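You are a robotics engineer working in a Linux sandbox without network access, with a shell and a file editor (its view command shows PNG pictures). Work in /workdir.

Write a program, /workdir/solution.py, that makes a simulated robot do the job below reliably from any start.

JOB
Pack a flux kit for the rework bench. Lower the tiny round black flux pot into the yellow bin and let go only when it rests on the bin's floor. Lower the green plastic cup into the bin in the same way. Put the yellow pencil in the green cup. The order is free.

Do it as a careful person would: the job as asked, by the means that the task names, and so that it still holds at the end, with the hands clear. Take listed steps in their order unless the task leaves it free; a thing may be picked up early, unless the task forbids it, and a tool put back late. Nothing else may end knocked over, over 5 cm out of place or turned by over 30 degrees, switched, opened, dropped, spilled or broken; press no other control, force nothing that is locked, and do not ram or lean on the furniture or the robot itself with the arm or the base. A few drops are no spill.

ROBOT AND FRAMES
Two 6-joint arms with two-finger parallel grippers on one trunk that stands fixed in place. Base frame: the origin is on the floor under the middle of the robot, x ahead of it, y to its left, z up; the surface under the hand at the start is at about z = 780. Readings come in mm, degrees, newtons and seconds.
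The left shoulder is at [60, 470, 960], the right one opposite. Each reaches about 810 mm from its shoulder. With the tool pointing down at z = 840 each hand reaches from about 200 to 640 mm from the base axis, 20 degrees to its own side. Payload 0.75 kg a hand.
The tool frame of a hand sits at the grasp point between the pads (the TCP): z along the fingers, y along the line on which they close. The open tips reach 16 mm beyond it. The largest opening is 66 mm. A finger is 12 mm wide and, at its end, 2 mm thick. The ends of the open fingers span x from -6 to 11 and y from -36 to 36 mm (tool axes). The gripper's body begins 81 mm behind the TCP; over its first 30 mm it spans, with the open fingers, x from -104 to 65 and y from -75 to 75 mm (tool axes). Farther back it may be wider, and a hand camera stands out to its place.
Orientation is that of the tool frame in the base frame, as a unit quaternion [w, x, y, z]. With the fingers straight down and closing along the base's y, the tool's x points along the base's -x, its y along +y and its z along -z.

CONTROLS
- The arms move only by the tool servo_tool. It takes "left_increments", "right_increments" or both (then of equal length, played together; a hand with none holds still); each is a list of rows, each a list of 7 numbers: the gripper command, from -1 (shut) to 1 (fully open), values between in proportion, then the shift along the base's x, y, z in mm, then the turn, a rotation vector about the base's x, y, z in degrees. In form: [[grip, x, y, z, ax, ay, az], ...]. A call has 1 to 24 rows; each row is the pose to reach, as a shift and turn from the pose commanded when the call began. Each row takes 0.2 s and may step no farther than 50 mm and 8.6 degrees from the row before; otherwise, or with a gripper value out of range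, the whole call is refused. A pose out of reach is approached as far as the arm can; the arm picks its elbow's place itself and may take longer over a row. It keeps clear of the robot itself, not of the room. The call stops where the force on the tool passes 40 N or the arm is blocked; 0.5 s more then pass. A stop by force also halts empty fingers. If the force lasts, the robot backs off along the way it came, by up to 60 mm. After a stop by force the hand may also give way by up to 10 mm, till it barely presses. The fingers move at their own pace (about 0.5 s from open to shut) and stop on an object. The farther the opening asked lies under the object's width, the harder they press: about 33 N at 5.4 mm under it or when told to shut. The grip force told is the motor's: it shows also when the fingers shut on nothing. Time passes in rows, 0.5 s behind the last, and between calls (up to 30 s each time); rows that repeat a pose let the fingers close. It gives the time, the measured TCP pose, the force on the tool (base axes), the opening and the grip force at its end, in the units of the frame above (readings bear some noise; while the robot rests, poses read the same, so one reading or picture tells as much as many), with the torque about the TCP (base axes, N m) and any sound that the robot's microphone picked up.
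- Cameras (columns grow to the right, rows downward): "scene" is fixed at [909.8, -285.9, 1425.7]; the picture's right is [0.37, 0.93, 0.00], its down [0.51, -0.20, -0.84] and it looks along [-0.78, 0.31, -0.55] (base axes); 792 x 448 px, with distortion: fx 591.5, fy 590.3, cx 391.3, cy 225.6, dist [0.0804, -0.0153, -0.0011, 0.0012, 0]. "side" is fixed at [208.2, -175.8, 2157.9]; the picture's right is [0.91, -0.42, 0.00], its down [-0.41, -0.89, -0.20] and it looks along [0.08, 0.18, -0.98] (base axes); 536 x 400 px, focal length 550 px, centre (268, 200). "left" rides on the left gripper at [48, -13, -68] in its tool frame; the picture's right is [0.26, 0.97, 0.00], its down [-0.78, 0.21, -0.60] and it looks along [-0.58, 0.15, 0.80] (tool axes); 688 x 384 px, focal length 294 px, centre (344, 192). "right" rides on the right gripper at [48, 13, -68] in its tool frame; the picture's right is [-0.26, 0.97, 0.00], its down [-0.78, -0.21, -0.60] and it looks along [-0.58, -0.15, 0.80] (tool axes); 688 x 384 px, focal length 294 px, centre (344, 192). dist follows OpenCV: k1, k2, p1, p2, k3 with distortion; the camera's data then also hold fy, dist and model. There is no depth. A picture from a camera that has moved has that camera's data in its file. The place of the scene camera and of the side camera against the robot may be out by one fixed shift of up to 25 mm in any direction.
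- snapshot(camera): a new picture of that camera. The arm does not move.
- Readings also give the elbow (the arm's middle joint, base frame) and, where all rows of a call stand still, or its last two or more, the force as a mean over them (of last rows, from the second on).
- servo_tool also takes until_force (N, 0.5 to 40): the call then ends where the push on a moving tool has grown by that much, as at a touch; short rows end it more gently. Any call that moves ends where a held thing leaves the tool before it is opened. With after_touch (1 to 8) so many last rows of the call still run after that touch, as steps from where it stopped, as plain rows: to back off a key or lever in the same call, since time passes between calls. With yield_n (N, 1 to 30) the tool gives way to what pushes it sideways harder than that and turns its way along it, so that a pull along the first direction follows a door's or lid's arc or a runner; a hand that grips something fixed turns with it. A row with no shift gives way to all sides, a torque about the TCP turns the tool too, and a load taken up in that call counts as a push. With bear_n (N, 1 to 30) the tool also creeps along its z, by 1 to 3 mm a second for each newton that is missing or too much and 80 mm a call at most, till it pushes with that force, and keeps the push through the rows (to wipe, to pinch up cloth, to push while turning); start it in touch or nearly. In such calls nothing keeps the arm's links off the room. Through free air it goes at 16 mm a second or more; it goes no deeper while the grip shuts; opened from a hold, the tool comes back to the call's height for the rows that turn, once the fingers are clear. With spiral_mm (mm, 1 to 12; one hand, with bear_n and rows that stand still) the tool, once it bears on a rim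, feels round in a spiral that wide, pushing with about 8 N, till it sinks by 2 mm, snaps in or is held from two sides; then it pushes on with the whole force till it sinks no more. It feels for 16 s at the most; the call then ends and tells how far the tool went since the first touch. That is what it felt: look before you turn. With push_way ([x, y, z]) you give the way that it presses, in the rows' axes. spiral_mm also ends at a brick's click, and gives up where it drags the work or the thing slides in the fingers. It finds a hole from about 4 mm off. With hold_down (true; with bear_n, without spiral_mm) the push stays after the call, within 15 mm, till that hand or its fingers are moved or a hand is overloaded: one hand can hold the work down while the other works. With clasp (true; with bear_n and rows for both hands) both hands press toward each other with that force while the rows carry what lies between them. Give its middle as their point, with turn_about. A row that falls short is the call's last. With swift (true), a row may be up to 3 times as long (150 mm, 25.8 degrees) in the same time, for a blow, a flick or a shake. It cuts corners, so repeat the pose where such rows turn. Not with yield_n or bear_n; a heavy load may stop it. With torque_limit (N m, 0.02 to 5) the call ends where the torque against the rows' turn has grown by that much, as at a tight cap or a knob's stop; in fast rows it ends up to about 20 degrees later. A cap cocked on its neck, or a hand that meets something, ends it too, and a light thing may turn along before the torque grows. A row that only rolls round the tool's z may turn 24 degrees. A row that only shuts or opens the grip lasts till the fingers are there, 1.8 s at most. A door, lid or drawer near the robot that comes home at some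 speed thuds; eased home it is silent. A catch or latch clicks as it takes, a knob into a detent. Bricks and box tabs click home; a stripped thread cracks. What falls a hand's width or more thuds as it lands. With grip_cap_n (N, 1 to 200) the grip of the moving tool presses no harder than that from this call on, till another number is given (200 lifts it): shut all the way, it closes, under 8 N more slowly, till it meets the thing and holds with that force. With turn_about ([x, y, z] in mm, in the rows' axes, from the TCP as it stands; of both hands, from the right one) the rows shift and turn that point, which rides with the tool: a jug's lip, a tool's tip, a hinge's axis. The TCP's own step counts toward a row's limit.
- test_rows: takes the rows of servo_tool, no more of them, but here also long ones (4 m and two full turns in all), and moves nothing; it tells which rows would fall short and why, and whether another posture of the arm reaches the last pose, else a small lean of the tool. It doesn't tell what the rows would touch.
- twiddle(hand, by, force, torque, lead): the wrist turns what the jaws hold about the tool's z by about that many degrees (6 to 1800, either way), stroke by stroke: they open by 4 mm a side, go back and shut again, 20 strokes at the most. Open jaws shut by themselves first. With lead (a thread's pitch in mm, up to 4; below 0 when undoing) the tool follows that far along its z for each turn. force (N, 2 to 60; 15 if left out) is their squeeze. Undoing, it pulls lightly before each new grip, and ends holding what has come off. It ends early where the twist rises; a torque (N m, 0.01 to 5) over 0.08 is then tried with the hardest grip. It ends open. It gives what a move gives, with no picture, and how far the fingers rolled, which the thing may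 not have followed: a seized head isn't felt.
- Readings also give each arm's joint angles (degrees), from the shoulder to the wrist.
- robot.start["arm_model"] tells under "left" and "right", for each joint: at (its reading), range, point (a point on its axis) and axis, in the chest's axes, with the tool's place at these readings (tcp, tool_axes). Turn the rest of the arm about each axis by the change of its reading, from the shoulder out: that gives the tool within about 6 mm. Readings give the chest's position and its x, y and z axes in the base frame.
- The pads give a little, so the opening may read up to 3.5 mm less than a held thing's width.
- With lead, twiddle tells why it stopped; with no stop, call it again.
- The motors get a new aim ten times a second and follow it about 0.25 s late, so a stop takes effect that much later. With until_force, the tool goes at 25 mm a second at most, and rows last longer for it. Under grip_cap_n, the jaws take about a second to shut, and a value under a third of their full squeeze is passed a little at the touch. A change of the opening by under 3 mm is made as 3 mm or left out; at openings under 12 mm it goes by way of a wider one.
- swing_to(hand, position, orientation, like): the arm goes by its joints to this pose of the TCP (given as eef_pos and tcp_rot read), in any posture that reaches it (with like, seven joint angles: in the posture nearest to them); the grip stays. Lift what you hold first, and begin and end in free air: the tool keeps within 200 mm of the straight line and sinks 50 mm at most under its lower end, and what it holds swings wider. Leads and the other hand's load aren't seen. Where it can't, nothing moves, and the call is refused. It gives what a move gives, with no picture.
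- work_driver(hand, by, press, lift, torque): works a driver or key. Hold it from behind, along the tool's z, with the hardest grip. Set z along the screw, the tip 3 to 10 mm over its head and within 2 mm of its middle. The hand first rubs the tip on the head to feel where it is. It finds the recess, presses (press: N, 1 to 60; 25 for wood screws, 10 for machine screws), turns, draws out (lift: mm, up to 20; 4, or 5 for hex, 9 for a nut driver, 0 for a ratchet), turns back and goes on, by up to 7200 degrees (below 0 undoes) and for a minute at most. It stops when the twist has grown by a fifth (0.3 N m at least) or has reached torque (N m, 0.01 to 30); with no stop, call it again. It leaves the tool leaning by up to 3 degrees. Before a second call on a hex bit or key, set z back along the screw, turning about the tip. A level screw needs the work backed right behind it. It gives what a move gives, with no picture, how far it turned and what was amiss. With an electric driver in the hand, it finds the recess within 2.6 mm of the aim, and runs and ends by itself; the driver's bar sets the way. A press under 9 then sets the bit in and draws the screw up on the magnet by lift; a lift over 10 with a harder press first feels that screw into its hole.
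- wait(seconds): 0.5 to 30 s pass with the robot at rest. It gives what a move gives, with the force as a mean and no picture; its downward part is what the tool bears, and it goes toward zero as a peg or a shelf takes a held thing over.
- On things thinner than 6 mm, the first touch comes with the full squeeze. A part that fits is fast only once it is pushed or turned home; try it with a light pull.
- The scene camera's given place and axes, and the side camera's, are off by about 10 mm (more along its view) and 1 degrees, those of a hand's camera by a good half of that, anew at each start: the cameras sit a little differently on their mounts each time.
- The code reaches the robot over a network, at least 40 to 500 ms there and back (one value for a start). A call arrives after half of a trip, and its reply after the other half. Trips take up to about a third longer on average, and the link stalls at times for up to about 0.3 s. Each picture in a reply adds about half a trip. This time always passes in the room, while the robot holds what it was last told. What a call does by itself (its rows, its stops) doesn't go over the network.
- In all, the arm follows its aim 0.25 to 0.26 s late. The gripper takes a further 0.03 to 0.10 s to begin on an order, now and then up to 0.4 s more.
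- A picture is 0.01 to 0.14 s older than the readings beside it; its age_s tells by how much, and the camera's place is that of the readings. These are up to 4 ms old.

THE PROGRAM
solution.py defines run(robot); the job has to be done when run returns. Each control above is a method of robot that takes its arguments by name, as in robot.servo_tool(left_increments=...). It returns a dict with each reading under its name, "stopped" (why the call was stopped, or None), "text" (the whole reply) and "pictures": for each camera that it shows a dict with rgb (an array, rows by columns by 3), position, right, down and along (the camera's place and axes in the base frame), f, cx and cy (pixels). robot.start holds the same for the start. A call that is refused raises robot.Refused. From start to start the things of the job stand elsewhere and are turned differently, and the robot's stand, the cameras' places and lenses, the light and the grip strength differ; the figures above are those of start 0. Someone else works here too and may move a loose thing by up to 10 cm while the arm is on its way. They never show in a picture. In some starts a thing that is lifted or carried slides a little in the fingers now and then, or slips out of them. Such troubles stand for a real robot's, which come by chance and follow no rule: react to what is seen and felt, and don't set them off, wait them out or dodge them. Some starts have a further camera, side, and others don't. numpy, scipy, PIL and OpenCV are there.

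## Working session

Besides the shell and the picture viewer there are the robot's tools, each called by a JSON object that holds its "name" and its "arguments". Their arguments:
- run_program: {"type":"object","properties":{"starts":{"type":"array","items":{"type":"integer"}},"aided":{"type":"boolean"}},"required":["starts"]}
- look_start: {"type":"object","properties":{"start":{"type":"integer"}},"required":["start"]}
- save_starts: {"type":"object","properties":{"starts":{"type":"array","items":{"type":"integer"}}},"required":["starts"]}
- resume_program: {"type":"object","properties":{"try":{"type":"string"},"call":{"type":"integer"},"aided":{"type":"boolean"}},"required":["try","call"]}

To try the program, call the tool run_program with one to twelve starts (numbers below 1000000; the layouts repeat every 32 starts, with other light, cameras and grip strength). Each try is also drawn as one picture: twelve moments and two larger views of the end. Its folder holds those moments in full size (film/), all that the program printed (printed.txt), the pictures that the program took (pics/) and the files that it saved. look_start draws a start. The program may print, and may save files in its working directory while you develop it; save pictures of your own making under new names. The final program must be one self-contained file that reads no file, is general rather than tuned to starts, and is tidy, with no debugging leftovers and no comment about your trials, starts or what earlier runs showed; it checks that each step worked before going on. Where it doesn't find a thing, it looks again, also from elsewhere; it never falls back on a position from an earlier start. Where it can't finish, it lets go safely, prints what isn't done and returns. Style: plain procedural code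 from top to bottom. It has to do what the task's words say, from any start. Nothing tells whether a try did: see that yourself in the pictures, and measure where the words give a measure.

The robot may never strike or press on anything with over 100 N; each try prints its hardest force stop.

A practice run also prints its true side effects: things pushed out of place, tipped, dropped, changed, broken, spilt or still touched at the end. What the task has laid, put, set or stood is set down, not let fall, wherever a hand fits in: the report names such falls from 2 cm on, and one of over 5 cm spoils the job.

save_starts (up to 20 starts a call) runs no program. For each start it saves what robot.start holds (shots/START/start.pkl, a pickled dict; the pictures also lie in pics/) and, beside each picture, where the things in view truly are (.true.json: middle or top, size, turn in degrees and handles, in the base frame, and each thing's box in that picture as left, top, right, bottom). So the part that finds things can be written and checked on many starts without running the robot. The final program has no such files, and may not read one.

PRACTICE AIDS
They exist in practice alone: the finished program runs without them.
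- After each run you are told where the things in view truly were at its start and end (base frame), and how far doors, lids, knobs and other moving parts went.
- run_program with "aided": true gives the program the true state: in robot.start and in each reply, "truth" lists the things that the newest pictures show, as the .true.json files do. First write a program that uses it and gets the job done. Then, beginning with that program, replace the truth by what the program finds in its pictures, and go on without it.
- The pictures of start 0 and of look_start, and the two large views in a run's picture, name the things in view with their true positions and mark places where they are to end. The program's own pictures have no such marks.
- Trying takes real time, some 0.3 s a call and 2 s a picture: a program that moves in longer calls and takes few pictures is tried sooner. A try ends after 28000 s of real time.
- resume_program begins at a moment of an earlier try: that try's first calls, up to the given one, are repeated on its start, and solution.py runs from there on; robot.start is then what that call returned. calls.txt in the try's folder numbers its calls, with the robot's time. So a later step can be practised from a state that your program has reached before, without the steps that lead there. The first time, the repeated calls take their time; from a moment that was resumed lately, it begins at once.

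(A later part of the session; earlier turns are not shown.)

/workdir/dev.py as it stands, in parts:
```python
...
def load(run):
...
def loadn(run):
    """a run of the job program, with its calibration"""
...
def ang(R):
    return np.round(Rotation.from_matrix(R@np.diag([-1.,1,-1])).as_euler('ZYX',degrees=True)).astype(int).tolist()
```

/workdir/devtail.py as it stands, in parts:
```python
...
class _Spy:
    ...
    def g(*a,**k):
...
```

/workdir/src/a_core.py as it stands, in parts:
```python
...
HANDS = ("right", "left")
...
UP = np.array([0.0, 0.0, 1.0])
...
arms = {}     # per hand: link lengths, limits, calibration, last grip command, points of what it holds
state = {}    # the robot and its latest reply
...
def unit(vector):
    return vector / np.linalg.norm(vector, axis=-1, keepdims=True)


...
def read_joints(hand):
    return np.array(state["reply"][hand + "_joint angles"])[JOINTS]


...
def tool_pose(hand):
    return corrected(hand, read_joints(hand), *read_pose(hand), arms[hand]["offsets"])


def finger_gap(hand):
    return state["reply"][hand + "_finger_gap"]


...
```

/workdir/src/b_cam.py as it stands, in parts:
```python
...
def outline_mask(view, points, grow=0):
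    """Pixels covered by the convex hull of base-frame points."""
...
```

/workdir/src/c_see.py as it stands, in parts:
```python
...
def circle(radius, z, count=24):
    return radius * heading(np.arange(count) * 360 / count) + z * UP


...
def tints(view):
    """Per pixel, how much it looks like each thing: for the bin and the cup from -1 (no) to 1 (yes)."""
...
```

View /workdir/v/a.png

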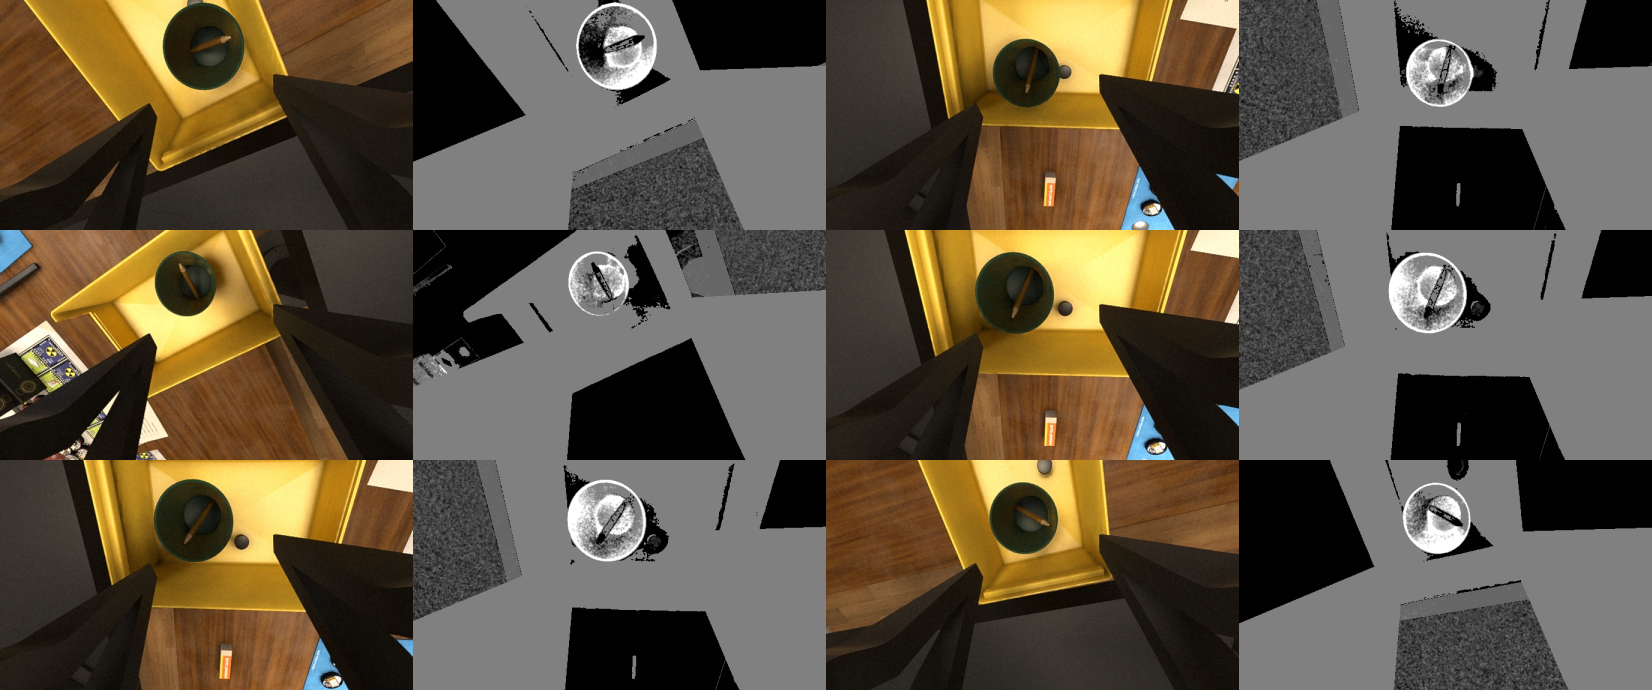

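```bash
cd /workdir && python tl.py 010_start0 255 300 -g -d; python - <<'E'
from dev import *
L,E=loadn('010_start0')
for k in range(268,293):
    name,kw,d=L[k]
    if 'left_eef_pos' not in d: continue
    state['reply']=d
    T=d.get('truth') or [];T=T['things'] if isinstance(T,dict) else T
    c=[t for t in T if t['name']=='plastic cup']
    h='right'
    print(k,name,np.round(np.array(kw.get(h+'_increments',[[0]*7]))[-1][:4],1),tool_pose(h)[1].round(1),d[h+'_contact_force'],d[h+'_finger_gap'],[(t['centre'],t['tilt']) for t in c])
E
```

```text
   255 look view47 gap 35.7
   257 fit_edges ['cup', 'view47'] -> [388.5, 211.8, 780.0, 0.0] [np.float32(0.81720585), 0.89, [0.7, 2.0, 0.0, 0.0]]
  257 lower h=0 err [-1.7, 0.6, -2.7] rot [0.1, 0.7, -0.1] F [-7, 3, 3] ->True
   257 glide to [421, 206, 899] err [-0.8, -2.2, -0.2] rot [-0.0, -0.1, -0.2] F [1, 0, 5] 
   258 glide to [421, 206, 891] err [0.0, 0.4, -0.2] rot [0.0, -0.1, -0.0] F [2, 0, 6] 
   259 glide to [421, 206, 885] err [-0.5, 0.7, 1.1] rot [-0.0, -0.1, 0.0] F [3, -2, 6] 
   260 glide to [421, 206, 881] err [-1.7, 0.6, -2.7] rot [0.1, 0.7, -0.1] F [-7, 3, 3] 
  261 set_gap [14] gap 13.9 at [420.2, 205.6, 878.4] 
  262 set_gap [0] gap 4.2 at [420.3, 205.9, 878.2] 
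  263 rise at [425, 204, 1032] [-95, -29, -9] 
   263 glide to [420, 206, 1050] err [5.1, -1.8, -18.3] rot [0.7, 2.0, 0.2] F [2, -1, -9] 
  264 look view48 gap 4.0
 266 set_in_bin ['left', 'fn'] -> True 
  266 travel at [366, -70, 1051] [-74, -30, -4] 
   266 rise at [426, 204, 1032] [-95, -29, -9] 
   266 glide to [369, -73, 1039] err [-3.4, 3.2, 12.7] rot [0.8, -1.9, -0.4] F [-14, 23, -10] 
  267 check_bin ['left'] -> True 
   267 look view49 gap 65.7
   269 bin_has_moved ['view49'] -> False [8628.7, 8712.29]
  269 set_down ['left'] -> True 
   269 look view50 gap 3.0
   271 lower h=18 err [-1.1, 2.3, -3.6] rot [0.4, 0.2, -0.1] F [-13, 20, -2] ->True
    271 glide to [374, -80, 1035] err [-5.1, 5.0, -1.0] rot [0.7, -0.1, -0.0] F [-14, 19, -8] 
    272 glide to [374, -80, 1010] err [-1.0, -2.4, 2.8] rot [-0.2, -0.1, 0.0] F [2, -4, 6] 
    273 glide to [374, -80, 985] err [0.7, 0.5, -15.1] rot [1.0, 0.7, 0.1] F [6, -11, 1] 
    274 glide to [374, -80, 945] err [1.0, 1.1, -5.6] rot [0.5, 0.4, 0.1] F [13, -18, 2] 
    275 glide to [374, -80, 930] err [0.2, 2.9, -6.3] rot [0.5, 0.1, -0.3] F [16, -23, 0] 
    276 glide to [374, -80, 915] err [1.1, -0.7, 8.1] rot [-0.8, -0.2, 0.2] F [9, -13, 0] 
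    277 glide to [374, -80, 903] err [0.1, -1.0, 12.1] rot [-1.1, -0.6, -0.3] F [5, -8, 4] 
    278 glide to [374, -80, 903] err [0.2, 0.6, 7.0] rot [-0.9, -0.5, 0.2] F [0, 0, 4] 
    279 glide to [374, -80, 903] err [-1.1, 2.3, -3.6] rot [0.4, 0.2, -0.1] F [-13, 20, -2] 
   280 touch_down 7 steps at [372.7, -79.3, 892.9] F [-8, 12, -2] ->True
   287 look view51 gap 3.0
   289 let_go ['left'] -> None 
    289 set_gap [24.0] gap 24.1 at [372.4, -79.6, 893.3] 
    290 rise at [375, -82, 955] [-72, -27, -7] 
     290 glide to [372, -80, 973] err [2.2, -2.2, -18.7] rot [1.3, 1.0, 0.3] F [-1, 3, -6] 
    291 set_gap [66.0] gap 65.9 at [374.8, -82.1, 959.1] 
 292 locate ['cup'] -> view52 
  292 look_at ['cup'] -> view52 
   292 travel at [280, 471, 1143] [-80, -38, 0] 
    292 rise at [375, -82, 959] [-72, -27, -7] 
    292 glide to [280, 470, 1120] err [-0.2, 0.5, 23.2] rot [-2.5, -0.7, 0.0] F [-6, -5, -8] 
   293 travel at [318, -107, 967] [180, 14, 1] 
    293 rise at [280, -470, 1140] [79, -33, -1] 
    293 glide to [320, -101, 972] err [-2.7, -6.5, -4.5] rot [-0.6, 0.7, -0.3] F [-7, -15, -2] 
   294 look view52 gap 65.7
  296 find ['cup'] -> True [0.61, 11491.0]
296 see_pencil_in_cup [] -> True 
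 296 look_at ['cup'] -> view53 
  296 travel at [317, -104, 968] [-180, 15, 0] 
   296 rise at [318, -106, 967] [-180, 14, 1] 
   296 glide to [315, -107, 972] err [1.9, 3.6, -4.2] rot [-0.5, 0.2, 0.3] F [5, 8, 3] 
  297 look view53 gap 65.7
 299 find ['cup'] -> True [0.59, 11712.0]
 299 pencil_in_cup ['view53'] -> True [0.4, [0.4, 0.7, 1.1]]
299 travel at [283, -468, 1120] [78, -34, 2] 
 299 rise at [316, -104, 968] [-179, 15, 0] 
 299 glide to [280, -470, 1120] err [3.4, 1.9, 0.0] rot [-0.6, 1.5, -0.7] F [3, 0, -6] 
269 wait [0 0 0 0] [ 279.8 -469.8 1140.4] [0.2, 0.0, -0.1] 65.7 [([331.0, -83.0, 1009.0], 8)]
271 servo_tool [0 0 0 0] [ 279.8 -469.8 1140.4] [-0.9, 0.9, 1.4] 65.7 [([333.0, -88.0, 992.0], 9)]
272 servo_tool [0 0 0 0] [ 279.8 -469.8 1140.4] [0.1, 0.7, -0.6] 65.7 [([337.0, -96.0, 971.0], 10)]
273 servo_tool [0 0 0 0] [ 279.8 -469.8 1140.4] [-0.5, 1.2, -0.5] 65.7 [([338.0, -92.0, 929.0], 9)]
274 servo_tool [0 0 0 0] [ 279.8 -469.8 1140.4] [0.2, 0.1, -0.1] 65.7 [([339.0, -92.0, 898.0], 9)]
275 servo_tool [0 0 0 0] [ 279.8 -469.8 1140.4] [-0.1, -0.4, 0.6] 65.7 [([338.0, -90.0, 882.0], 9)]
276 servo_tool [0 0 0 0] [ 279.8 -469.8 1140.4] [0.4, -0.3, 0.4] 65.7 [([339.0, -95.0, 882.0], 10)]
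277 servo_tool [0 0 0 0] [ 279.8 -469.8 1140.4] [0.7, -0.5, -0.3] 65.7 [([338.0, -95.0, 874.0], 10)]
278 servo_tool [0 0 0 0] [ 279.8 -469.8 1140.4] [0.3, -0.4, 0.0] 65.7 [([339.0, -93.0, 868.0], 10)]
279 servo_tool [0 0 0 0] [ 279.8 -469.8 1140.4] [-0.4, -0.4, 0.3] 65.7 [([337.0, -91.0, 858.0], 10)]
280 servo_tool [0 0 0 0] [ 279.8 -469.8 1140.4] [0.2, -0.4, 0.5] 65.7 [([337.0, -91.0, 856.0], 9)]
281 servo_tool [0 0 0 0] [ 279.8 -469.8 1140.4] [-0.3, 0.1, -0.4] 65.7 [([337.0, -91.0, 856.0], 10)]
282 servo_tool [0 0 0 0] [ 279.8 -469.8 1140.4] [0.2, 0.5, 0.0] 65.7 [([337.0, -91.0, 856.0], 10)]
283 servo_tool [0 0 0 0] [ 279.8 -469.8 1140.4] [0.7, 0.2, -0.4] 65.7 [([337.0, -91.0, 853.0], 9)]
284 servo_tool [0 0 0 0] [ 279.8 -469.8 1140.4] [0.0, -0.6, 0.8] 65.7 [([337.0, -92.0, 853.0], 9)]
285 servo_tool [0 0 0 0] [ 279.8 -469.8 1140.4] [-0.2, -0.8, -0.3] 65.7 [([337.0, -93.0, 852.0], 10)]
286 servo_tool [0 0 0 0] [ 279.8 -469.8 1140.4] [0.7, -0.3, -0.9] 65.7 [([336.0, -92.0, 852.0], 9)]
287 wait [0 0 0 0] [ 279.8 -469.8 1140.4] [-0.4, 0.3, 0.5] 65.7 [([336.0, -92.0, 852.0], 9)]
289 servo_tool [0 0 0 0] [ 279.8 -469.8 1140.4] [0.5, 0.5, 0.7] 65.7 [([331.0, -97.0, 838.0], 2)]
290 servo_tool [0 0 0 0] [ 279.8 -469.8 1140.4] [0.0, -0.2, 0.6] 65.7 [([333.0, -96.0, 837.0], 0)]
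291 servo_tool [0 0 0 0] [ 279.8 -469.8 1140.4] [0.4, 0.3, -0.1] 65.7 [([333.0, -96.0, 837.0], 0)]
292 servo_tool [0 0 0 0] [ 279.8 -469.8 1140.4] [0.7, 0.9, 0.5] 65.7 [([333.0, -96.0, 837.0], 0)]
```

```bash
cd /workdir && cat > td.py <<'E'
# touch_down traces: td.py GLOB
from dev import *
for run in sorted(sum([glob.glob('/workdir/runs/'+g) for g in sys.argv[1:] if g[0]!='-'],[])):
    L=pickle.load(open(run+'/log.pkl','rb'));E=pickle.load(open(run+'/end.pkl','rb'));arms.update(E['arms'])
    for n in E['notes']:
        if n['f']!='touch_down' or 'c1' not in n: continue
        h=n['a'][0]
        state['reply']=L[n['c0']-1][2] if 'left_eef_pos' in L[n['c0']-1][2] else L[n['c0']-2][2]
        gap=finger_gap(h);nm='flux pot' if gap>16 else 'plastic cup' if len(n['load'])>40 else 'pencil'
        if nm=='pencil' and '-p' not in sys.argv: continue
        p0=tool_pose(h)[1];R0=tool_pose(h)[0];q=read_joints(h)
        print(run.split('/')[-1],h,nm,n['c0'],'at',p0.round(),'q',q.round(),'F0',np.round(state['reply'][h+'_contact_force']))
        rows=[[],[],[],[],[]]
        for k in range(n['c0'],n['c1']+3):
            name,kw,d=L[k]
            if isinstance(d,str) or 'left_eef_pos' not in d: continue
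            state['reply']=d
            T=d.get('truth') or [];T=T['things'] if isinstance(T,dict) else T
            c=[t for t in T if t['name']==nm]
            rows[0].append('%5.1f'%(tool_pose(h)[1][2]-p0[2]));rows[1].append('%5.1f'%d[h+'_contact_force'][2]);rows[2].append('%5s'%(('%d/%d'%(c[0]['centre'][2]%100,c[0]['tilt'])) if c else '-'))
            rows[3].append('%5.1f'%np.hypot(*d[h+'_contact_force'][:2]))
        for t,r in zip(('dz','Fz','tr','Fh'),rows): print('  ',t,' '.join(r))
E
python td.py '010_*' '008_*'
```

```text
008_start10 right plastic cup 226 at [345. -79. 892.] q [55. 21. 96. -4. 49. -4.] F0 [1. 2. 6.]
   dz  -1.8  -3.6  -5.6  -7.0  -7.7  -9.6 -10.2 -10.3 -10.5 -10.5 -10.5 -10.8
   Fz   5.8   5.2   3.9   5.4   5.4   5.8   6.4   9.3  12.3   1.1   1.1   2.8
   tr  47/5  45/5  43/5  42/5  41/5  40/5  39/5  39/5  39/5  39/5  39/5  37/0
   Fh   3.4   1.3   0.7   1.9   4.6   4.2   3.1   2.7   9.2   2.4   2.9   8.2
008_start11 right flux pot 104 at [339. -70. 808.] q [ 61.  49.  65. -14.  81. 145.] F0 [-10. -19.   2.]
   dz  -1.1  -1.7  -3.8  -3.8  -3.6  -3.6  -3.5
   Fz   2.8   2.6   4.0   5.7   0.6   0.7   0.6
   tr  96/1  95/1  93/1  93/1  94/1  94/1  93/0
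   Fh  22.0  11.1  18.9  12.2  18.1  15.0  10.7
008_start11 left plastic cup 164 at [336. -25. 893.] q [ 60.  36.  70.   2.  58. -18.] F0 [ 2. -3.  5.]
   dz  -1.6  -4.0  -5.9  -6.6  -8.7 -10.6 -11.2 -11.2 -11.2 -11.2 -11.1 -11.3
   Fz   5.8   5.7   4.5   5.1   5.2   4.9   5.2   8.0   9.6  -0.9   0.3   0.0
   tr  48/4  46/4  44/4  43/4  41/4  39/4  39/4  39/4  39/4  39/4  39/4  37/0
   Fh   4.5   1.0   3.6   2.1   1.3   5.9   1.7   4.7   5.6  10.8   9.2   8.3
008_start3 right flux pot 103 at [ 455. -137.  811.] q [ 46.  38.  84. -23.  55.  80.] F0 [4. 5. 5.]
   dz  -1.8  -2.9  -5.3  -5.7  -5.8  -5.6  -5.7  -5.7  -6.0
   Fz   5.0   5.3   4.4   7.0   8.8   8.9   1.4   1.6   1.6
   tr  97/1  96/1  94/1  93/1  93/1  93/1  93/1  93/1  93/0
   Fh   1.9   3.8   5.0   4.7   1.1   1.8   3.2   2.8   2.7
008_start3 right plastic cup 220 at [417. -87. 892.] q [  33.   28.   92.   48.   54. -102.] F0 [ 1. -1.  4.]
   dz  -1.7  -2.7  -4.7  -6.1  -6.9  -8.4  -9.1  -9.1  -9.2  -9.3  -9.9
   Fz   4.0   5.0   4.4   5.2   5.5   4.9   6.8   7.1   2.1   2.2   1.2
   tr  46/4  45/5  43/5  42/5  41/5  39/5  39/5  39/5  39/5  39/5  37/1
   Fh   1.8   3.3   1.9   2.7   5.0   2.4   1.8   4.3   2.8   2.5   3.6
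008_start4 right flux pot 102 at [436.  12. 810.] q [ 47.  52.  57.  19.  54. -44.] F0 [3. 3. 7.]
   dz  -1.2  -3.0  -4.2  -4.5  -4.5  -4.6  -4.6  -4.5  -4.7
   Fz   5.7   4.3   5.0   8.4   9.1   8.8   3.4   2.3   5.5
   tr   0/0  98/0  97/0  97/0  97/0  97/0  97/0  97/0  93/0
   Fh   1.1   1.6   4.2   0.9   1.4   4.0   6.2   6.7  22.9
008_start4 left plastic cup 215 at [458. -42. 893.] q [53. 46. 55. -9. 52. 16.] F0 [ 5. -6.  5.]
   dz  -2.8  -3.4  -5.3  -6.8  -6.7  -7.0  -7.0  -7.0  -8.3
   Fz   4.9   5.6   5.7   5.9   7.9   9.9   2.1   1.5  -1.2
   tr  43/6  43/6  41/6  39/6  39/7  39/7  40/7  40/7  38/2
   Fh   4.4   7.6   6.8   5.5   6.9  13.6   4.3   3.7  21.9
008_start5 right flux pot 103 at [ 386. -139.  810.] q [ 52.  28. 104. -22.  32.  60.] F0 [1. 3. 6.]
   dz  -1.2  -3.0  -4.3  -4.8  -4.8  -4.8  -4.6  -5.4
   Fz   6.5   5.7   7.0   9.3  10.7   2.1   1.5   0.4
   tr  97/0  95/0  94/0  93/0  93/0  93/0  93/1  93/0
   Fh   4.1   5.1   2.4   6.7   4.5   2.7   2.8   3.1
008_start5 right plastic cup 217 at [ 325. -118.  893.] q [  40.   26.   92.   34.   68. -127.] F0 [4. 2. 7.]
   dz  -1.7  -3.4  -5.2  -7.4  -8.3  -8.7  -8.7  -9.0  -8.8  -8.8  -9.2
   Fz   6.4   6.0   6.5   5.1   6.0   7.2   9.1  13.5   2.0   2.9   1.5
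   tr  47/7  45/7  43/7  41/7  40/7  40/7  40/8  40/8  40/8  40/8  38/2
   Fh   4.3   2.2   5.0   1.4   1.3   1.1   3.6   8.6   2.8   1.9   0.2
008_start6 right flux pot 103 at [ 345. -116.  810.] q [ 58.  27. 104. -26.  42.  74.] F0 [ 0. -2.  5.]
   dz  -2.2  -2.8  -2.9  -2.7  -2.7  -2.9  -3.0
   Fz   6.0   6.1   8.8   9.8   2.3   2.6   2.6
   tr  94/2  94/2  93/2  94/2  93/2  93/2  93/0
   Fh   0.7   5.9   7.3   4.5   2.5   2.1   3.3
008_start6 right plastic cup 158 at [293. -83. 894.] q [  46.   21.   99.   36.   61. -111.] F0 [ 3. -0.  6.]
   dz  -1.6  -3.5  -4.9  -6.5  -8.6 -10.6 -10.9 -10.9 -11.0 -10.9 -11.1 -11.0 -11.2
   Fz   4.9   5.4   5.4   5.3   4.8   4.8   6.4   8.1   8.7  11.7   1.6   2.1   0.2
   tr  47/3  46/3  44/3  43/3  41/3  38/3  38/3  38/3  38/4  38/4  39/4  39/4  37/0
   Fh   2.1   1.8   2.1   2.1   2.1   1.8   2.5   1.8   1.2   3.8   5.0   4.7   6.8
008_start7 right flux pot 103 at [ 448. -102.  809.] q [ 50.  40.  82. -24.  51.  70.] F0 [2. 1. 4.]
   dz  -0.4  -1.6  -4.5  -4.8  -4.9  -5.0  -5.0  -5.2
   Fz   5.6   5.3   5.0   6.5   7.7   2.4   1.9   1.2
   tr  98/1  97/1  94/1  93/1  93/1  93/0  93/0  93/0
   Fh   5.3   5.2   1.2   3.9   3.3   1.3   4.2   4.8
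008_start7 right plastic cup 222 at [399. -59. 892.] q [  37.   34.   82.   43.   63. -106.] F0 [4. 3. 6.]
   dz  -1.1  -2.8  -4.4  -5.9  -7.3  -8.5  -8.6  -8.8  -8.7  -8.7  -9.6
   Fz   6.6   5.4   4.7   6.0   5.5   5.4   6.1   8.2   1.5   1.9   0.2
   tr  47/7  45/7  44/7  42/7  41/7  40/7  40/8  40/8  40/8  40/8  37/0
   Fh   4.3   4.7   3.4   3.8   5.4   2.4   4.1   5.8   2.0   1.5   2.4
008_start9 right flux pot 102 at [ 409. -117.  809.] q [ 50.  31.  98. -21.  33.  40.] F0 [-7. -8.  4.]
   dz  -0.1  -1.9  -2.0  -3.3  -3.3  -3.3  -3.4
   Fz   4.9   5.3   5.3   6.4   0.3  -0.3   0.9
   tr  96/1  95/1  95/1  93/1  93/1  93/1  93/0
   Fh   5.9   5.5   1.2   3.8   4.0   1.3   4.6
008_start9 left plastic cup 214 at [ 385. -112.  893.] q [ 64.  45.  62. -16.  34.  31.] F0 [ 2. -6.  6.]
   dz  -2.5  -3.4  -5.2  -6.4  -8.1 -10.0 -11.5 -11.7 -11.8 -11.8 -12.1 -12.1 -13.3
   Fz   5.7   5.7   5.0   5.6   5.2   5.5   6.2   8.3   9.0   8.7   2.2   1.8   1.5
   tr  48/6  47/6  45/6  44/6  43/6  41/6  39/6  39/6  39/7  39/7  40/8  40/8  38/4
   Fh   5.0   7.3   6.2   5.7   6.6   7.9   6.6   7.4  17.2  12.3   2.9   2.0   6.2
010_start0 right flux pot 100 at [392. -69. 819.] q [ 58.  40.  77. -21.  60.  82.] F0 [3. 4. 6.]
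   dz  -1.4  -3.8  -5.4  -6.9  -8.4 -10.1 -10.1 -10.0 -10.0 -10.2 -10.3 -10.3 -10.4
   Fz   5.7   4.4   6.1   5.0   5.5   6.4   7.9   8.3   9.7  11.7   3.5   3.3   2.0
   tr   2/1   0/1  98/1  97/1  95/1  93/1  93/1  93/0  93/0  93/0  93/0  93/0  93/0
   Fh   3.6   1.3   5.3   3.3   2.0   4.0   1.7   2.3   2.3   4.9   9.2   7.4   5.7
010_start0 left plastic cup 280 at [373. -78. 899.] q [ 56.  43.  59.  16.  53. -27.] F0 [-13.  20.  -2.]
   dz  -1.7  -1.7  -1.9  -5.3  -5.5  -5.7  -6.5  -6.4  -6.1
   Fz  -2.7   2.7   3.1   1.7   3.0   3.8  -2.5  -2.3  -1.5
   tr  56/9 56/10 56/10  53/9  53/9 52/10  52/9  52/9  38/2
   Fh  23.3  10.6   7.1  12.2   5.8   0.9  14.5  16.7  14.3
010_start10 right flux pot 101 at [ 334. -130.  819.] q [ 54.  36.  84.  -4.  74. 159.] F0 [3. 4. 6.]
   dz  -1.2  -3.0  -5.4  -6.8  -8.5 -10.1 -10.5 -12.3 -13.1 -13.3 -13.3 -13.2 -13.2 -13.2
   Fz   4.4   5.5   4.1   4.6   4.8   5.0   4.6   4.5   7.3   9.6  11.9   2.7   1.3   0.9
   tr   5/0   4/0   1/1   0/0  98/0  96/0  96/0  94/0  93/0  93/0  93/0  93/0  93/0  93/0
   Fh   3.7   6.2   0.2   1.4   1.9   1.5   2.2   2.7   2.7   2.3   1.7   3.2   3.7   6.4
010_start10 right plastic cup 224 at [321. -94. 904.] q [ 56.  35.  69.   1.  92. 158.] F0 [3. 4. 5.]
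   dz  -1.7  -3.4  -5.1  -7.5  -8.6  -9.3 -11.3 -12.4 -14.4 -17.5 -18.4 -19.5 -20.2 -20.7 -21.1 -21.7 -21.8 -21.7 -21.5 -21.5
   Fz   6.2   5.3   5.8   4.9   5.9   6.1   5.9   4.7   5.2   4.7   3.8   6.3   5.0   6.7  10.1  14.0  15.6   4.7   3.3   1.0
   tr  58/6  56/6  55/6  52/6  51/6  50/6  49/6  48/6  46/6  42/6  42/6  40/6  40/6  39/6  39/6  39/7  39/7  39/6  39/6  37/1
   Fh   5.7   5.6   6.3   1.4   6.3   3.9   5.0   3.5   2.6   7.2   2.9   6.7   5.5   0.2   6.1  15.5  16.1   1.5   4.5   3.8
010_start12 right flux pot 103 at [ 392. -178.  819.] q [ 46.  36.  86. -12.  72. 141.] F0 [3. 4. 5.]
   dz  -1.2  -3.0  -3.8  -5.7  -6.5  -8.3  -8.6  -8.7  -8.7  -8.8  -8.9 -10.8
   Fz   4.9   5.5   5.5   4.8   4.8   5.8   8.3  10.5  13.3   1.8   0.5   1.4
   tr   1/0  99/0  98/0  96/0  95/0  94/0  93/0  93/0  93/0  93/0  93/0  93/0
   Fh   2.7   4.4   3.1   4.1   4.8   4.2   5.2   3.4   2.1   9.2   4.7   5.7
010_start12 left plastic cup 221 at [377.  27. 897.] q [ 54.  39.  63.   1.  77. -94.] F0 [ 1. -2.  5.]
   dz  -1.6  -3.4  -5.1  -6.1  -7.6  -7.8  -7.8  -7.9  -8.1  -8.0  -8.3
   Fz   4.8   4.9   5.5   5.7  10.0  13.2  11.4  14.9  -0.9  -0.2   3.5
   tr  40/2  38/2  36/2  35/2  34/2  34/2  34/2  33/2  34/2  34/2  33/0
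   Fh   2.1   3.9   1.6   2.6   5.2  14.0   9.3  14.5  13.6  11.7   4.8
010_start12 right plastic cup 275 at [ 369. -150.  901.] q [ 51.  30.  78. -10.  88. 128.] F0 [3. 4. 4.]
   dz  -1.1  -2.2  -3.2  -4.9  -6.6  -7.7 -10.5 -10.9 -12.8 -13.9 -15.6 -16.4 -16.6 -16.8 -16.4 -16.4 -16.5
   Fz   3.9   5.5   5.4   4.5   4.9   4.8   5.0   5.3   5.0   5.5   4.9   8.4   7.3  11.3  -1.2  -0.9   2.5
   tr  55/7  54/7  52/7  51/7  49/7  48/7  45/7  45/7  43/7  42/7  40/7  40/7  39/7  39/7  40/7  40/7  37/0
   Fh   4.2   3.2   3.3   3.3   2.4   3.5   3.7   3.0   3.8   2.6   4.0   4.7   8.6   6.5   8.3   7.7   1.8
010_start12 right plastic cup 415 at [ 371. -153.  902.] q [ 44.  23.  88.   3.  74. -32.] F0 [2. 2. 5.]
   dz  -1.9  -3.4  -5.2  -6.1  -7.7  -9.5 -10.6 -12.6 -13.6 -15.5 -16.0 -16.3 -16.3 -16.6 -16.4 -16.3
   Fz   4.9   6.0   5.5   5.5   5.8   5.9   5.5   5.2   5.3   5.0   7.6  11.5  13.1   3.0   2.0   1.9
   tr  52/3  51/3  49/3  48/3  46/3  44/3  43/3  41/3  40/3  38/3  38/3  38/3  38/3  38/3  38/3  37/0
   Fh   0.8   3.0   2.5   3.4   3.4   2.9   2.2   3.8   3.1   3.2   2.2   8.2   7.8   0.1   1.6   3.7
010_start12 right plastic cup 484 at [ 369. -152.  902.] q [ 44.  23.  89.   4.  74. -32.] F0 [2. 2. 6.]
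   dz  -2.0  -3.0  -5.0  -5.9  -8.0  -8.8 -10.6 -12.6 -14.3 -15.3 -17.2 -18.4 -19.7 -19.9 -20.1 -20.1 -20.1 -20.0 -20.1
   Fz   5.3   5.9   5.0   6.1   5.5   5.5   5.5   5.8   4.4   5.0   6.2   4.6   7.8  11.7  12.1  14.6   2.4   2.0   1.5
   tr  55/1  54/1  52/1  51/1  49/1  48/1  46/1  45/1  43/1  42/1  40/1  39/1  37/1  37/1  37/1  37/2  37/1  37/1  37/0
   Fh   3.0   3.8   3.4   4.7   3.6   3.2   3.4   3.7   0.8   2.9   3.0   2.6   4.5   9.9   6.6  13.6   1.8   1.1   1.3
010_start5 right flux pot 99 at [ 377. -144.  815.] q [ 51.  27. 102. -13.  38.  52.] F0 [-7. -7.  5.]
   dz  -0.2  -1.2  -3.1  -4.4  -4.6  -4.6  -4.8  -4.6  -4.3  -4.3
   Fz   5.6   6.2   4.6   6.4   6.5   7.9  11.0   0.4  -0.2   1.6
   tr  98/1  97/1  95/1  93/1  93/1  93/0  93/0  93/1  93/1  93/0
   Fh   2.1   1.9   3.6   7.5   0.9   3.5   1.3   1.8   5.5   2.7
010_start5 right plastic cup 306 at [ 326. -120.  901.] q [  40.   25.   92.   34.   69. -126.] F0 [5. 4. 6.]
   dz  -1.2  -1.6  -3.2  -4.0  -5.8  -7.9  -9.4 -10.8 -12.3 -14.3 -15.7 -16.1 -18.0 -18.9 -19.1 -19.1 -18.6 -18.5 -18.8
   Fz   2.6   5.6   4.8   6.6   4.9   6.5   5.9   6.7   4.5   6.4   5.9   6.1   5.8   7.2   9.6  10.7  -1.1  -0.8  -0.4
   tr  56/3  55/3  54/3  53/4  51/3  50/4  48/4  46/4  45/4  43/4  42/4  41/4  39/4  38/4  38/4  38/4  38/4  38/3  37/0
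   Fh   1.9   1.0   1.1   5.1   2.4   3.7   4.4   4.1   1.3   3.2   4.7   4.1   5.3   5.1   5.9   4.0   9.8   9.4   6.2
```

```bash
cd /workdir && cat > t20.py <<'E'
# cup colours in close views (in bin or on table), against table and stand
from dev import *
for run in sorted(glob.glob('/workdir/runs/010_*')+glob.glob('/workdir/runs/008_*')):
    try: L,E=loadn(run)
    except Exception as e: print(run,e);continue
    print(run.split('/')[-1])
    for h in HANDS:
        acc={'tab':[], 'bin':[], 'stand':[],'wood':[]}
        for v in views:
            if v['hand']!=h: continue
            img=cv2.GaussianBlur(v['rgb'].astype(np.float32),(0,0),1.5)
            t=v['truth'].get('plastic cup')
            if v['call']<57:
                m=outline_mask(v,np.array([[x,y,790.] for x in (60,170) for y in (-300,300)]))&v['free']
                if m.sum()>2000: acc['stand'].append(np.median(img[m],axis=0))
                m=outline_mask(v,np.array([[x,y,780.] for x in (230,450) for y in (-400,400)]))&v['free']&(tints(v)['bin']<0)
                if m.sum()>2000: acc['wood'].append(np.median(img[m],axis=0))
            if not t or t['tilt']>1 or v['gap']<60: continue
            c=np.array(t['centre'],float)
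            if np.linalg.norm(v['pose'][1]-c)>260: continue
            m=outline_mask(v,c+circle(22,50))&v['free']
            if m.sum()>1500: acc['bin' if c[2]>835 else 'tab'].append(img[m])
        s=''
        for k,a in acc.items():
            if not a: continue
            a=np.vstack(a);ru=np.log((a[:,0]+4)/(a[:,1]+4));su=np.log((a[:,1]+4)/(a[:,2]+4))
            s+=f" | {k} rgb {np.median(a,0).round().astype(int)} ru {np.percentile(ru,[50,80]).round(2)} su {np.percentile(su,[20,50]).round(2)}" if k in('tab','bin') else f" | {k} {np.median(a,0).round().astype(int)} {np.median(ru):.2f} {np.median(su):.2f}"
        print('  ',h[0],s)
E
python t20.py
```

```text
008_start10
   r  | tab rgb [ 9 20 12] ru [-0.61 -0.1 ] su [0.2  0.38] | bin rgb [28 31 16] ru [-0.11  0.04] su [0.14 0.55] | stand [48 47 43] 0.01 0.10 | wood [95 70 49] 0.29 0.39
   l  | stand [76 70 54] 0.07 0.25 | wood [113  79  50] 0.35 0.47
008_start11
   r  | stand [56 51 45] 0.08 0.13 | wood [107  73  46] 0.37 0.44
   l  | tab rgb [10 22 14] ru [-0.51 -0.13] su [0.15 0.31] | bin rgb [20 35 25] ru [-0.35 -0.14] su [0.15 0.27] | stand [70 68 56] 0.03 0.21 | wood [115  80  51] 0.32 0.45
008_start3
   r  | bin rgb [22 28 16] ru [-0.14 -0.06] su [0.16 0.45] | stand [54 50 46] 0.07 0.08 | wood [101  71  45] 0.37 0.46
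   l  | stand [65 65 61] 0.00 0.05 | wood [114  86  57] 0.29 0.40
008_start4
   r  | stand [67 66 59] 0.03 0.10 | wood [105  76  46] 0.34 0.52
   l  | tab rgb [26 31 17] ru [-0.15 -0.06] su [0.21 0.49] | stand [57 55 49] 0.04 0.12 | wood [107  78  43] 0.35 0.57
008_start5
   r  | tab rgb [ 9 22 13] ru [-0.69 -0.63] su [0.38 0.42] | bin rgb [13 24 14] ru [-0.36 -0.16] su [0.25 0.44] | stand [43 36 28] 0.17 0.21 | wood [124  81  49] 0.38 0.48
   l  | tab rgb [13 27 17] ru [-0.62 -0.6 ] su [0.4  0.41] | stand [80 71 62] 0.11 0.12 | wood [118  76  43] 0.43 0.57
008_start6
   r  | tab rgb [11 25 17] ru [-0.49 -0.14] su [0.14 0.3 ] | bin rgb [18 30 21] ru [-0.31 -0.12] su [0.13 0.23] | stand [53 50 46] 0.06 0.07 | wood [109  79  50] 0.34 0.41
   l  | stand [67 65 64] 0.03 0.02 | wood [107  75  48] 0.33 0.41
008_start7
   r  | bin rgb [32 35 16] ru [-0.06  0.1 ] su [0.21 0.63] | stand [69 65 59] 0.05 0.09 | wood [117  85  52] 0.34 0.47
   l  | stand [79 71 62] 0.10 0.13 | wood [123  82  47] 0.38 0.51
008_start9
   r  | stand [67 68 65] -0.02 0.05 | wood [112  84  55] 0.26 0.40
   l  | tab rgb [ 9 15  8] ru [-0.21 -0.07] su [0.18 0.42] | stand [84 78 71] 0.07 0.08 | wood [124  84  50] 0.37 0.48
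010_start0
   r  | bin rgb [29 30 13] ru [-0.06  0.17] su [0.27 0.69] | stand [48 45 38] 0.07 0.15 | wood [106  73  41] 0.35 0.51
   l  | tab rgb [ 9 19 10] ru [-0.23 -0.06] su [0.23 0.45] | stand [53 50 43] 0.06 0.13 | wood [103  68  40] 0.35 0.50
010_start10
   r  | bin rgb [31 34 18] ru [-0.1  -0.01] su [0.13 0.53] | stand [48 47 45] 0.01 0.05 | wood [95 70 48] 0.29 0.39
   l  | tab rgb [21 34 24] ru [-0.27 -0.09] su [0.14 0.28] | stand [78 73 50] 0.07 0.37 | wood [116  81  52] 0.35 0.44
010_start12
   r  | bin rgb [33 34 16] ru [-0.02  0.1 ] su [0.33 0.64] | stand [53 48 42] 0.09 0.12 | wood [111  76  46] 0.37 0.48
   l  | tab rgb [18 31 17] ru [-0.33 -0.08] su [0.26 0.49] | stand [59 55 46] 0.07 0.16 | wood [112  76  41] 0.38 0.56
010_start5
   r  | bin rgb [18 26 14] ru [-0.22 -0.04] su [0.32 0.49] | stand [43 36 28] 0.17 0.21 | wood [124  81  49] 0.38 0.48
   l  | tab rgb [13 25 14] ru [-0.36 -0.07] su [0.23 0.42] | stand [80 71 62] 0.11 0.12 | wood [118  76  42] 0.43 0.58
```

```bash
cd /workdir && cat > t21.py <<'E'
# cup tilt in the pinch: direction in the pinch frame
from dev import *
for run in sorted(sum([glob.glob('/workdir/runs/'+g) for g in sys.argv[1:]],[])):
    L=pickle.load(open(run+'/log.pkl','rb'));E=pickle.load(open(run+'/end.pkl','rb'));arms.update(E['arms'])
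    def at(k,h):
        while isinstance(L[k][2],str) or 'left_eef_pos' not in L[k][2]: k-=1
        d=state['reply']=L[k][2];T=d.get('truth') or [];T=T['things'] if isinstance(T,dict) else T
        c=[t for t in T if t['name']=='plastic cup']
        return (tool_pose(h),np.array(c[0]['centre'],float),c[0]['tilt'],finger_gap(h)) if c else None
    N=E['notes']
    for i,n in enumerate(N):
        if n['f']=='set_gap' and tuple(n['a'][1:])==(14,):
            h=n['a'][0];a=at(n['c0']-1,h)
            m=next((m for m in N[i:] if m['f']=='touch_down' and 'c1' in m),None)
            if not a or not m: continue
            (R,p),c,_,_=a
            rad=unit((p+R@[3.2,0,8]-c)*[1,1,0]);side=np.sign(rad@R[:,1]);rad=unit(R[:,1]*[1,1,0])*side;tan=unit(np.cross(UP,R[:,1]))
            rel0=(c-p)@R;s=f"{run.split('/')[-1]} {h[0]} {ang(R)[1:]} side {side:+.0f} depth {c[2]+52-(p+R@[3.2,0,16])[2]:.0f}"
            for k in (n['c1'],n['c1']+1,m['c0']-1):
                b=at(k,h)
                if b:
                    dlt=R@((b[1]-b[0][1])@b[0][0]-rel0)
                    s+=f" | rad {dlt@rad:+.1f} tan {dlt@tan:+.1f} z {dlt[2]:+.1f} tilt {b[2]} gap {b[3]}"
            print(s)
E
python t21.py '008_*' '010_*'
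```

```text
008_start10 l [16, 0] side -1 depth 24 | rad +0.6 tan +0.1 z +0.6 tilt 0 gap 14.0 | rad +0.6 tan +0.1 z +0.6 tilt 0 gap 14.0 | rad +643.8 tan -64.3 z -284.7 tilt 5 gap 66.1
008_start3 l [16, 0] side -1 depth 29 | rad -0.1 tan +1.2 z +1.3 tilt 0 gap 13.9 | rad -0.1 tan +1.2 z +1.3 tilt 0 gap 13.9 | rad +636.8 tan -143.6 z -297.8 tilt 5 gap 65.7
008_start4 l [22, 0] side +1 depth 21 | rad -0.2 tan +0.1 z +0.6 tilt 0 gap 14.2 | rad -0.2 tan +0.1 z +0.6 tilt 0 gap 14.2 | rad +34.9 tan +45.6 z +11.3 tilt 6 gap 4.1
008_start5 l [-26, 0] side +1 depth 18 | rad -0.1 tan -0.5 z +0.1 tilt 0 gap 14.1 | rad -0.1 tan -0.5 z +0.1 tilt 0 gap 14.1 | rad -604.0 tan -272.0 z -119.9 tilt 7 gap 65.9
008_start7 l [26, 0] side -1 depth 17 | rad +0.0 tan +0.6 z +0.4 tilt 0 gap 14.0 | rad +0.0 tan +0.6 z +0.4 tilt 0 gap 14.0 | rad +611.8 tan -57.8 z -264.4 tilt 7 gap 66.0
008_start9 l [20, 0] side -1 depth 22 | rad -0.5 tan +0.3 z +0.9 tilt 0 gap 14.2 | rad -0.5 tan +0.3 z +0.9 tilt 0 gap 14.2 | rad +26.8 tan +43.8 z +22.6 tilt 6 gap 5.9
010_start0 l [-30, -7] side +1 depth 22 | rad -6.3 tan -0.4 z +5.3 tilt 9 gap 4.2 | rad -5.9 tan -0.8 z +4.1 tilt 11 gap 4.0 | rad -4.0 tan -4.0 z +4.3 tilt 10 gap 3.0
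010_start10 r [-15, -5] side +1 depth 21 | rad -2.6 tan -0.4 z +3.6 tilt 2 gap 3.4 | rad -2.3 tan -4.4 z +2.9 tilt 1 gap 3.4 | rad -16.5 tan +3.3 z +3.0 tilt 6 gap 3.1
010_start12 l [0, 5] side -1 depth 23 | rad +0.2 tan +0.9 z +1.8 tilt 2 gap 2.1 | rad +0.7 tan +0.5 z +1.8 tilt 1 gap 2.1 | rad +0.4 tan +2.2 z -10.8 tilt 2 gap 2.0
010_start12 r [-15, -5] side +1 depth 21 | rad -0.5 tan -0.9 z +3.7 tilt 2 gap 3.4 | rad -2.2 tan -1.4 z +2.9 tilt 3 gap 3.3 | rad -23.6 tan +0.4 z +1.7 tilt 7 gap 2.5
010_start12 r [0, 5] side -1 depth 22 | rad +1.5 tan +2.3 z +2.5 tilt 2 gap 2.1 | rad +1.7 tan +1.8 z +1.7 tilt 4 gap 2.1 | rad +0.6 tan +8.3 z -1.1 tilt 3 gap 2.0
010_start12 r [0, 5] side -1 depth 22 | rad +0.7 tan +1.1 z +2.5 tilt 2 gap 3.4 | rad +0.8 tan +0.3 z +2.2 tilt 3 gap 3.4 | rad +1.1 tan +3.3 z +1.5 tilt 1 gap 3.4
010_start5 r [-30, -6] side +1 depth 18 | rad -0.4 tan -4.0 z +5.0 tilt 3 gap 4.0 | rad -1.3 tan -3.4 z +5.0 tilt 3 gap 4.0 | rad -12.3 tan +7.4 z +5.1 tilt 3 gap 3.8
```

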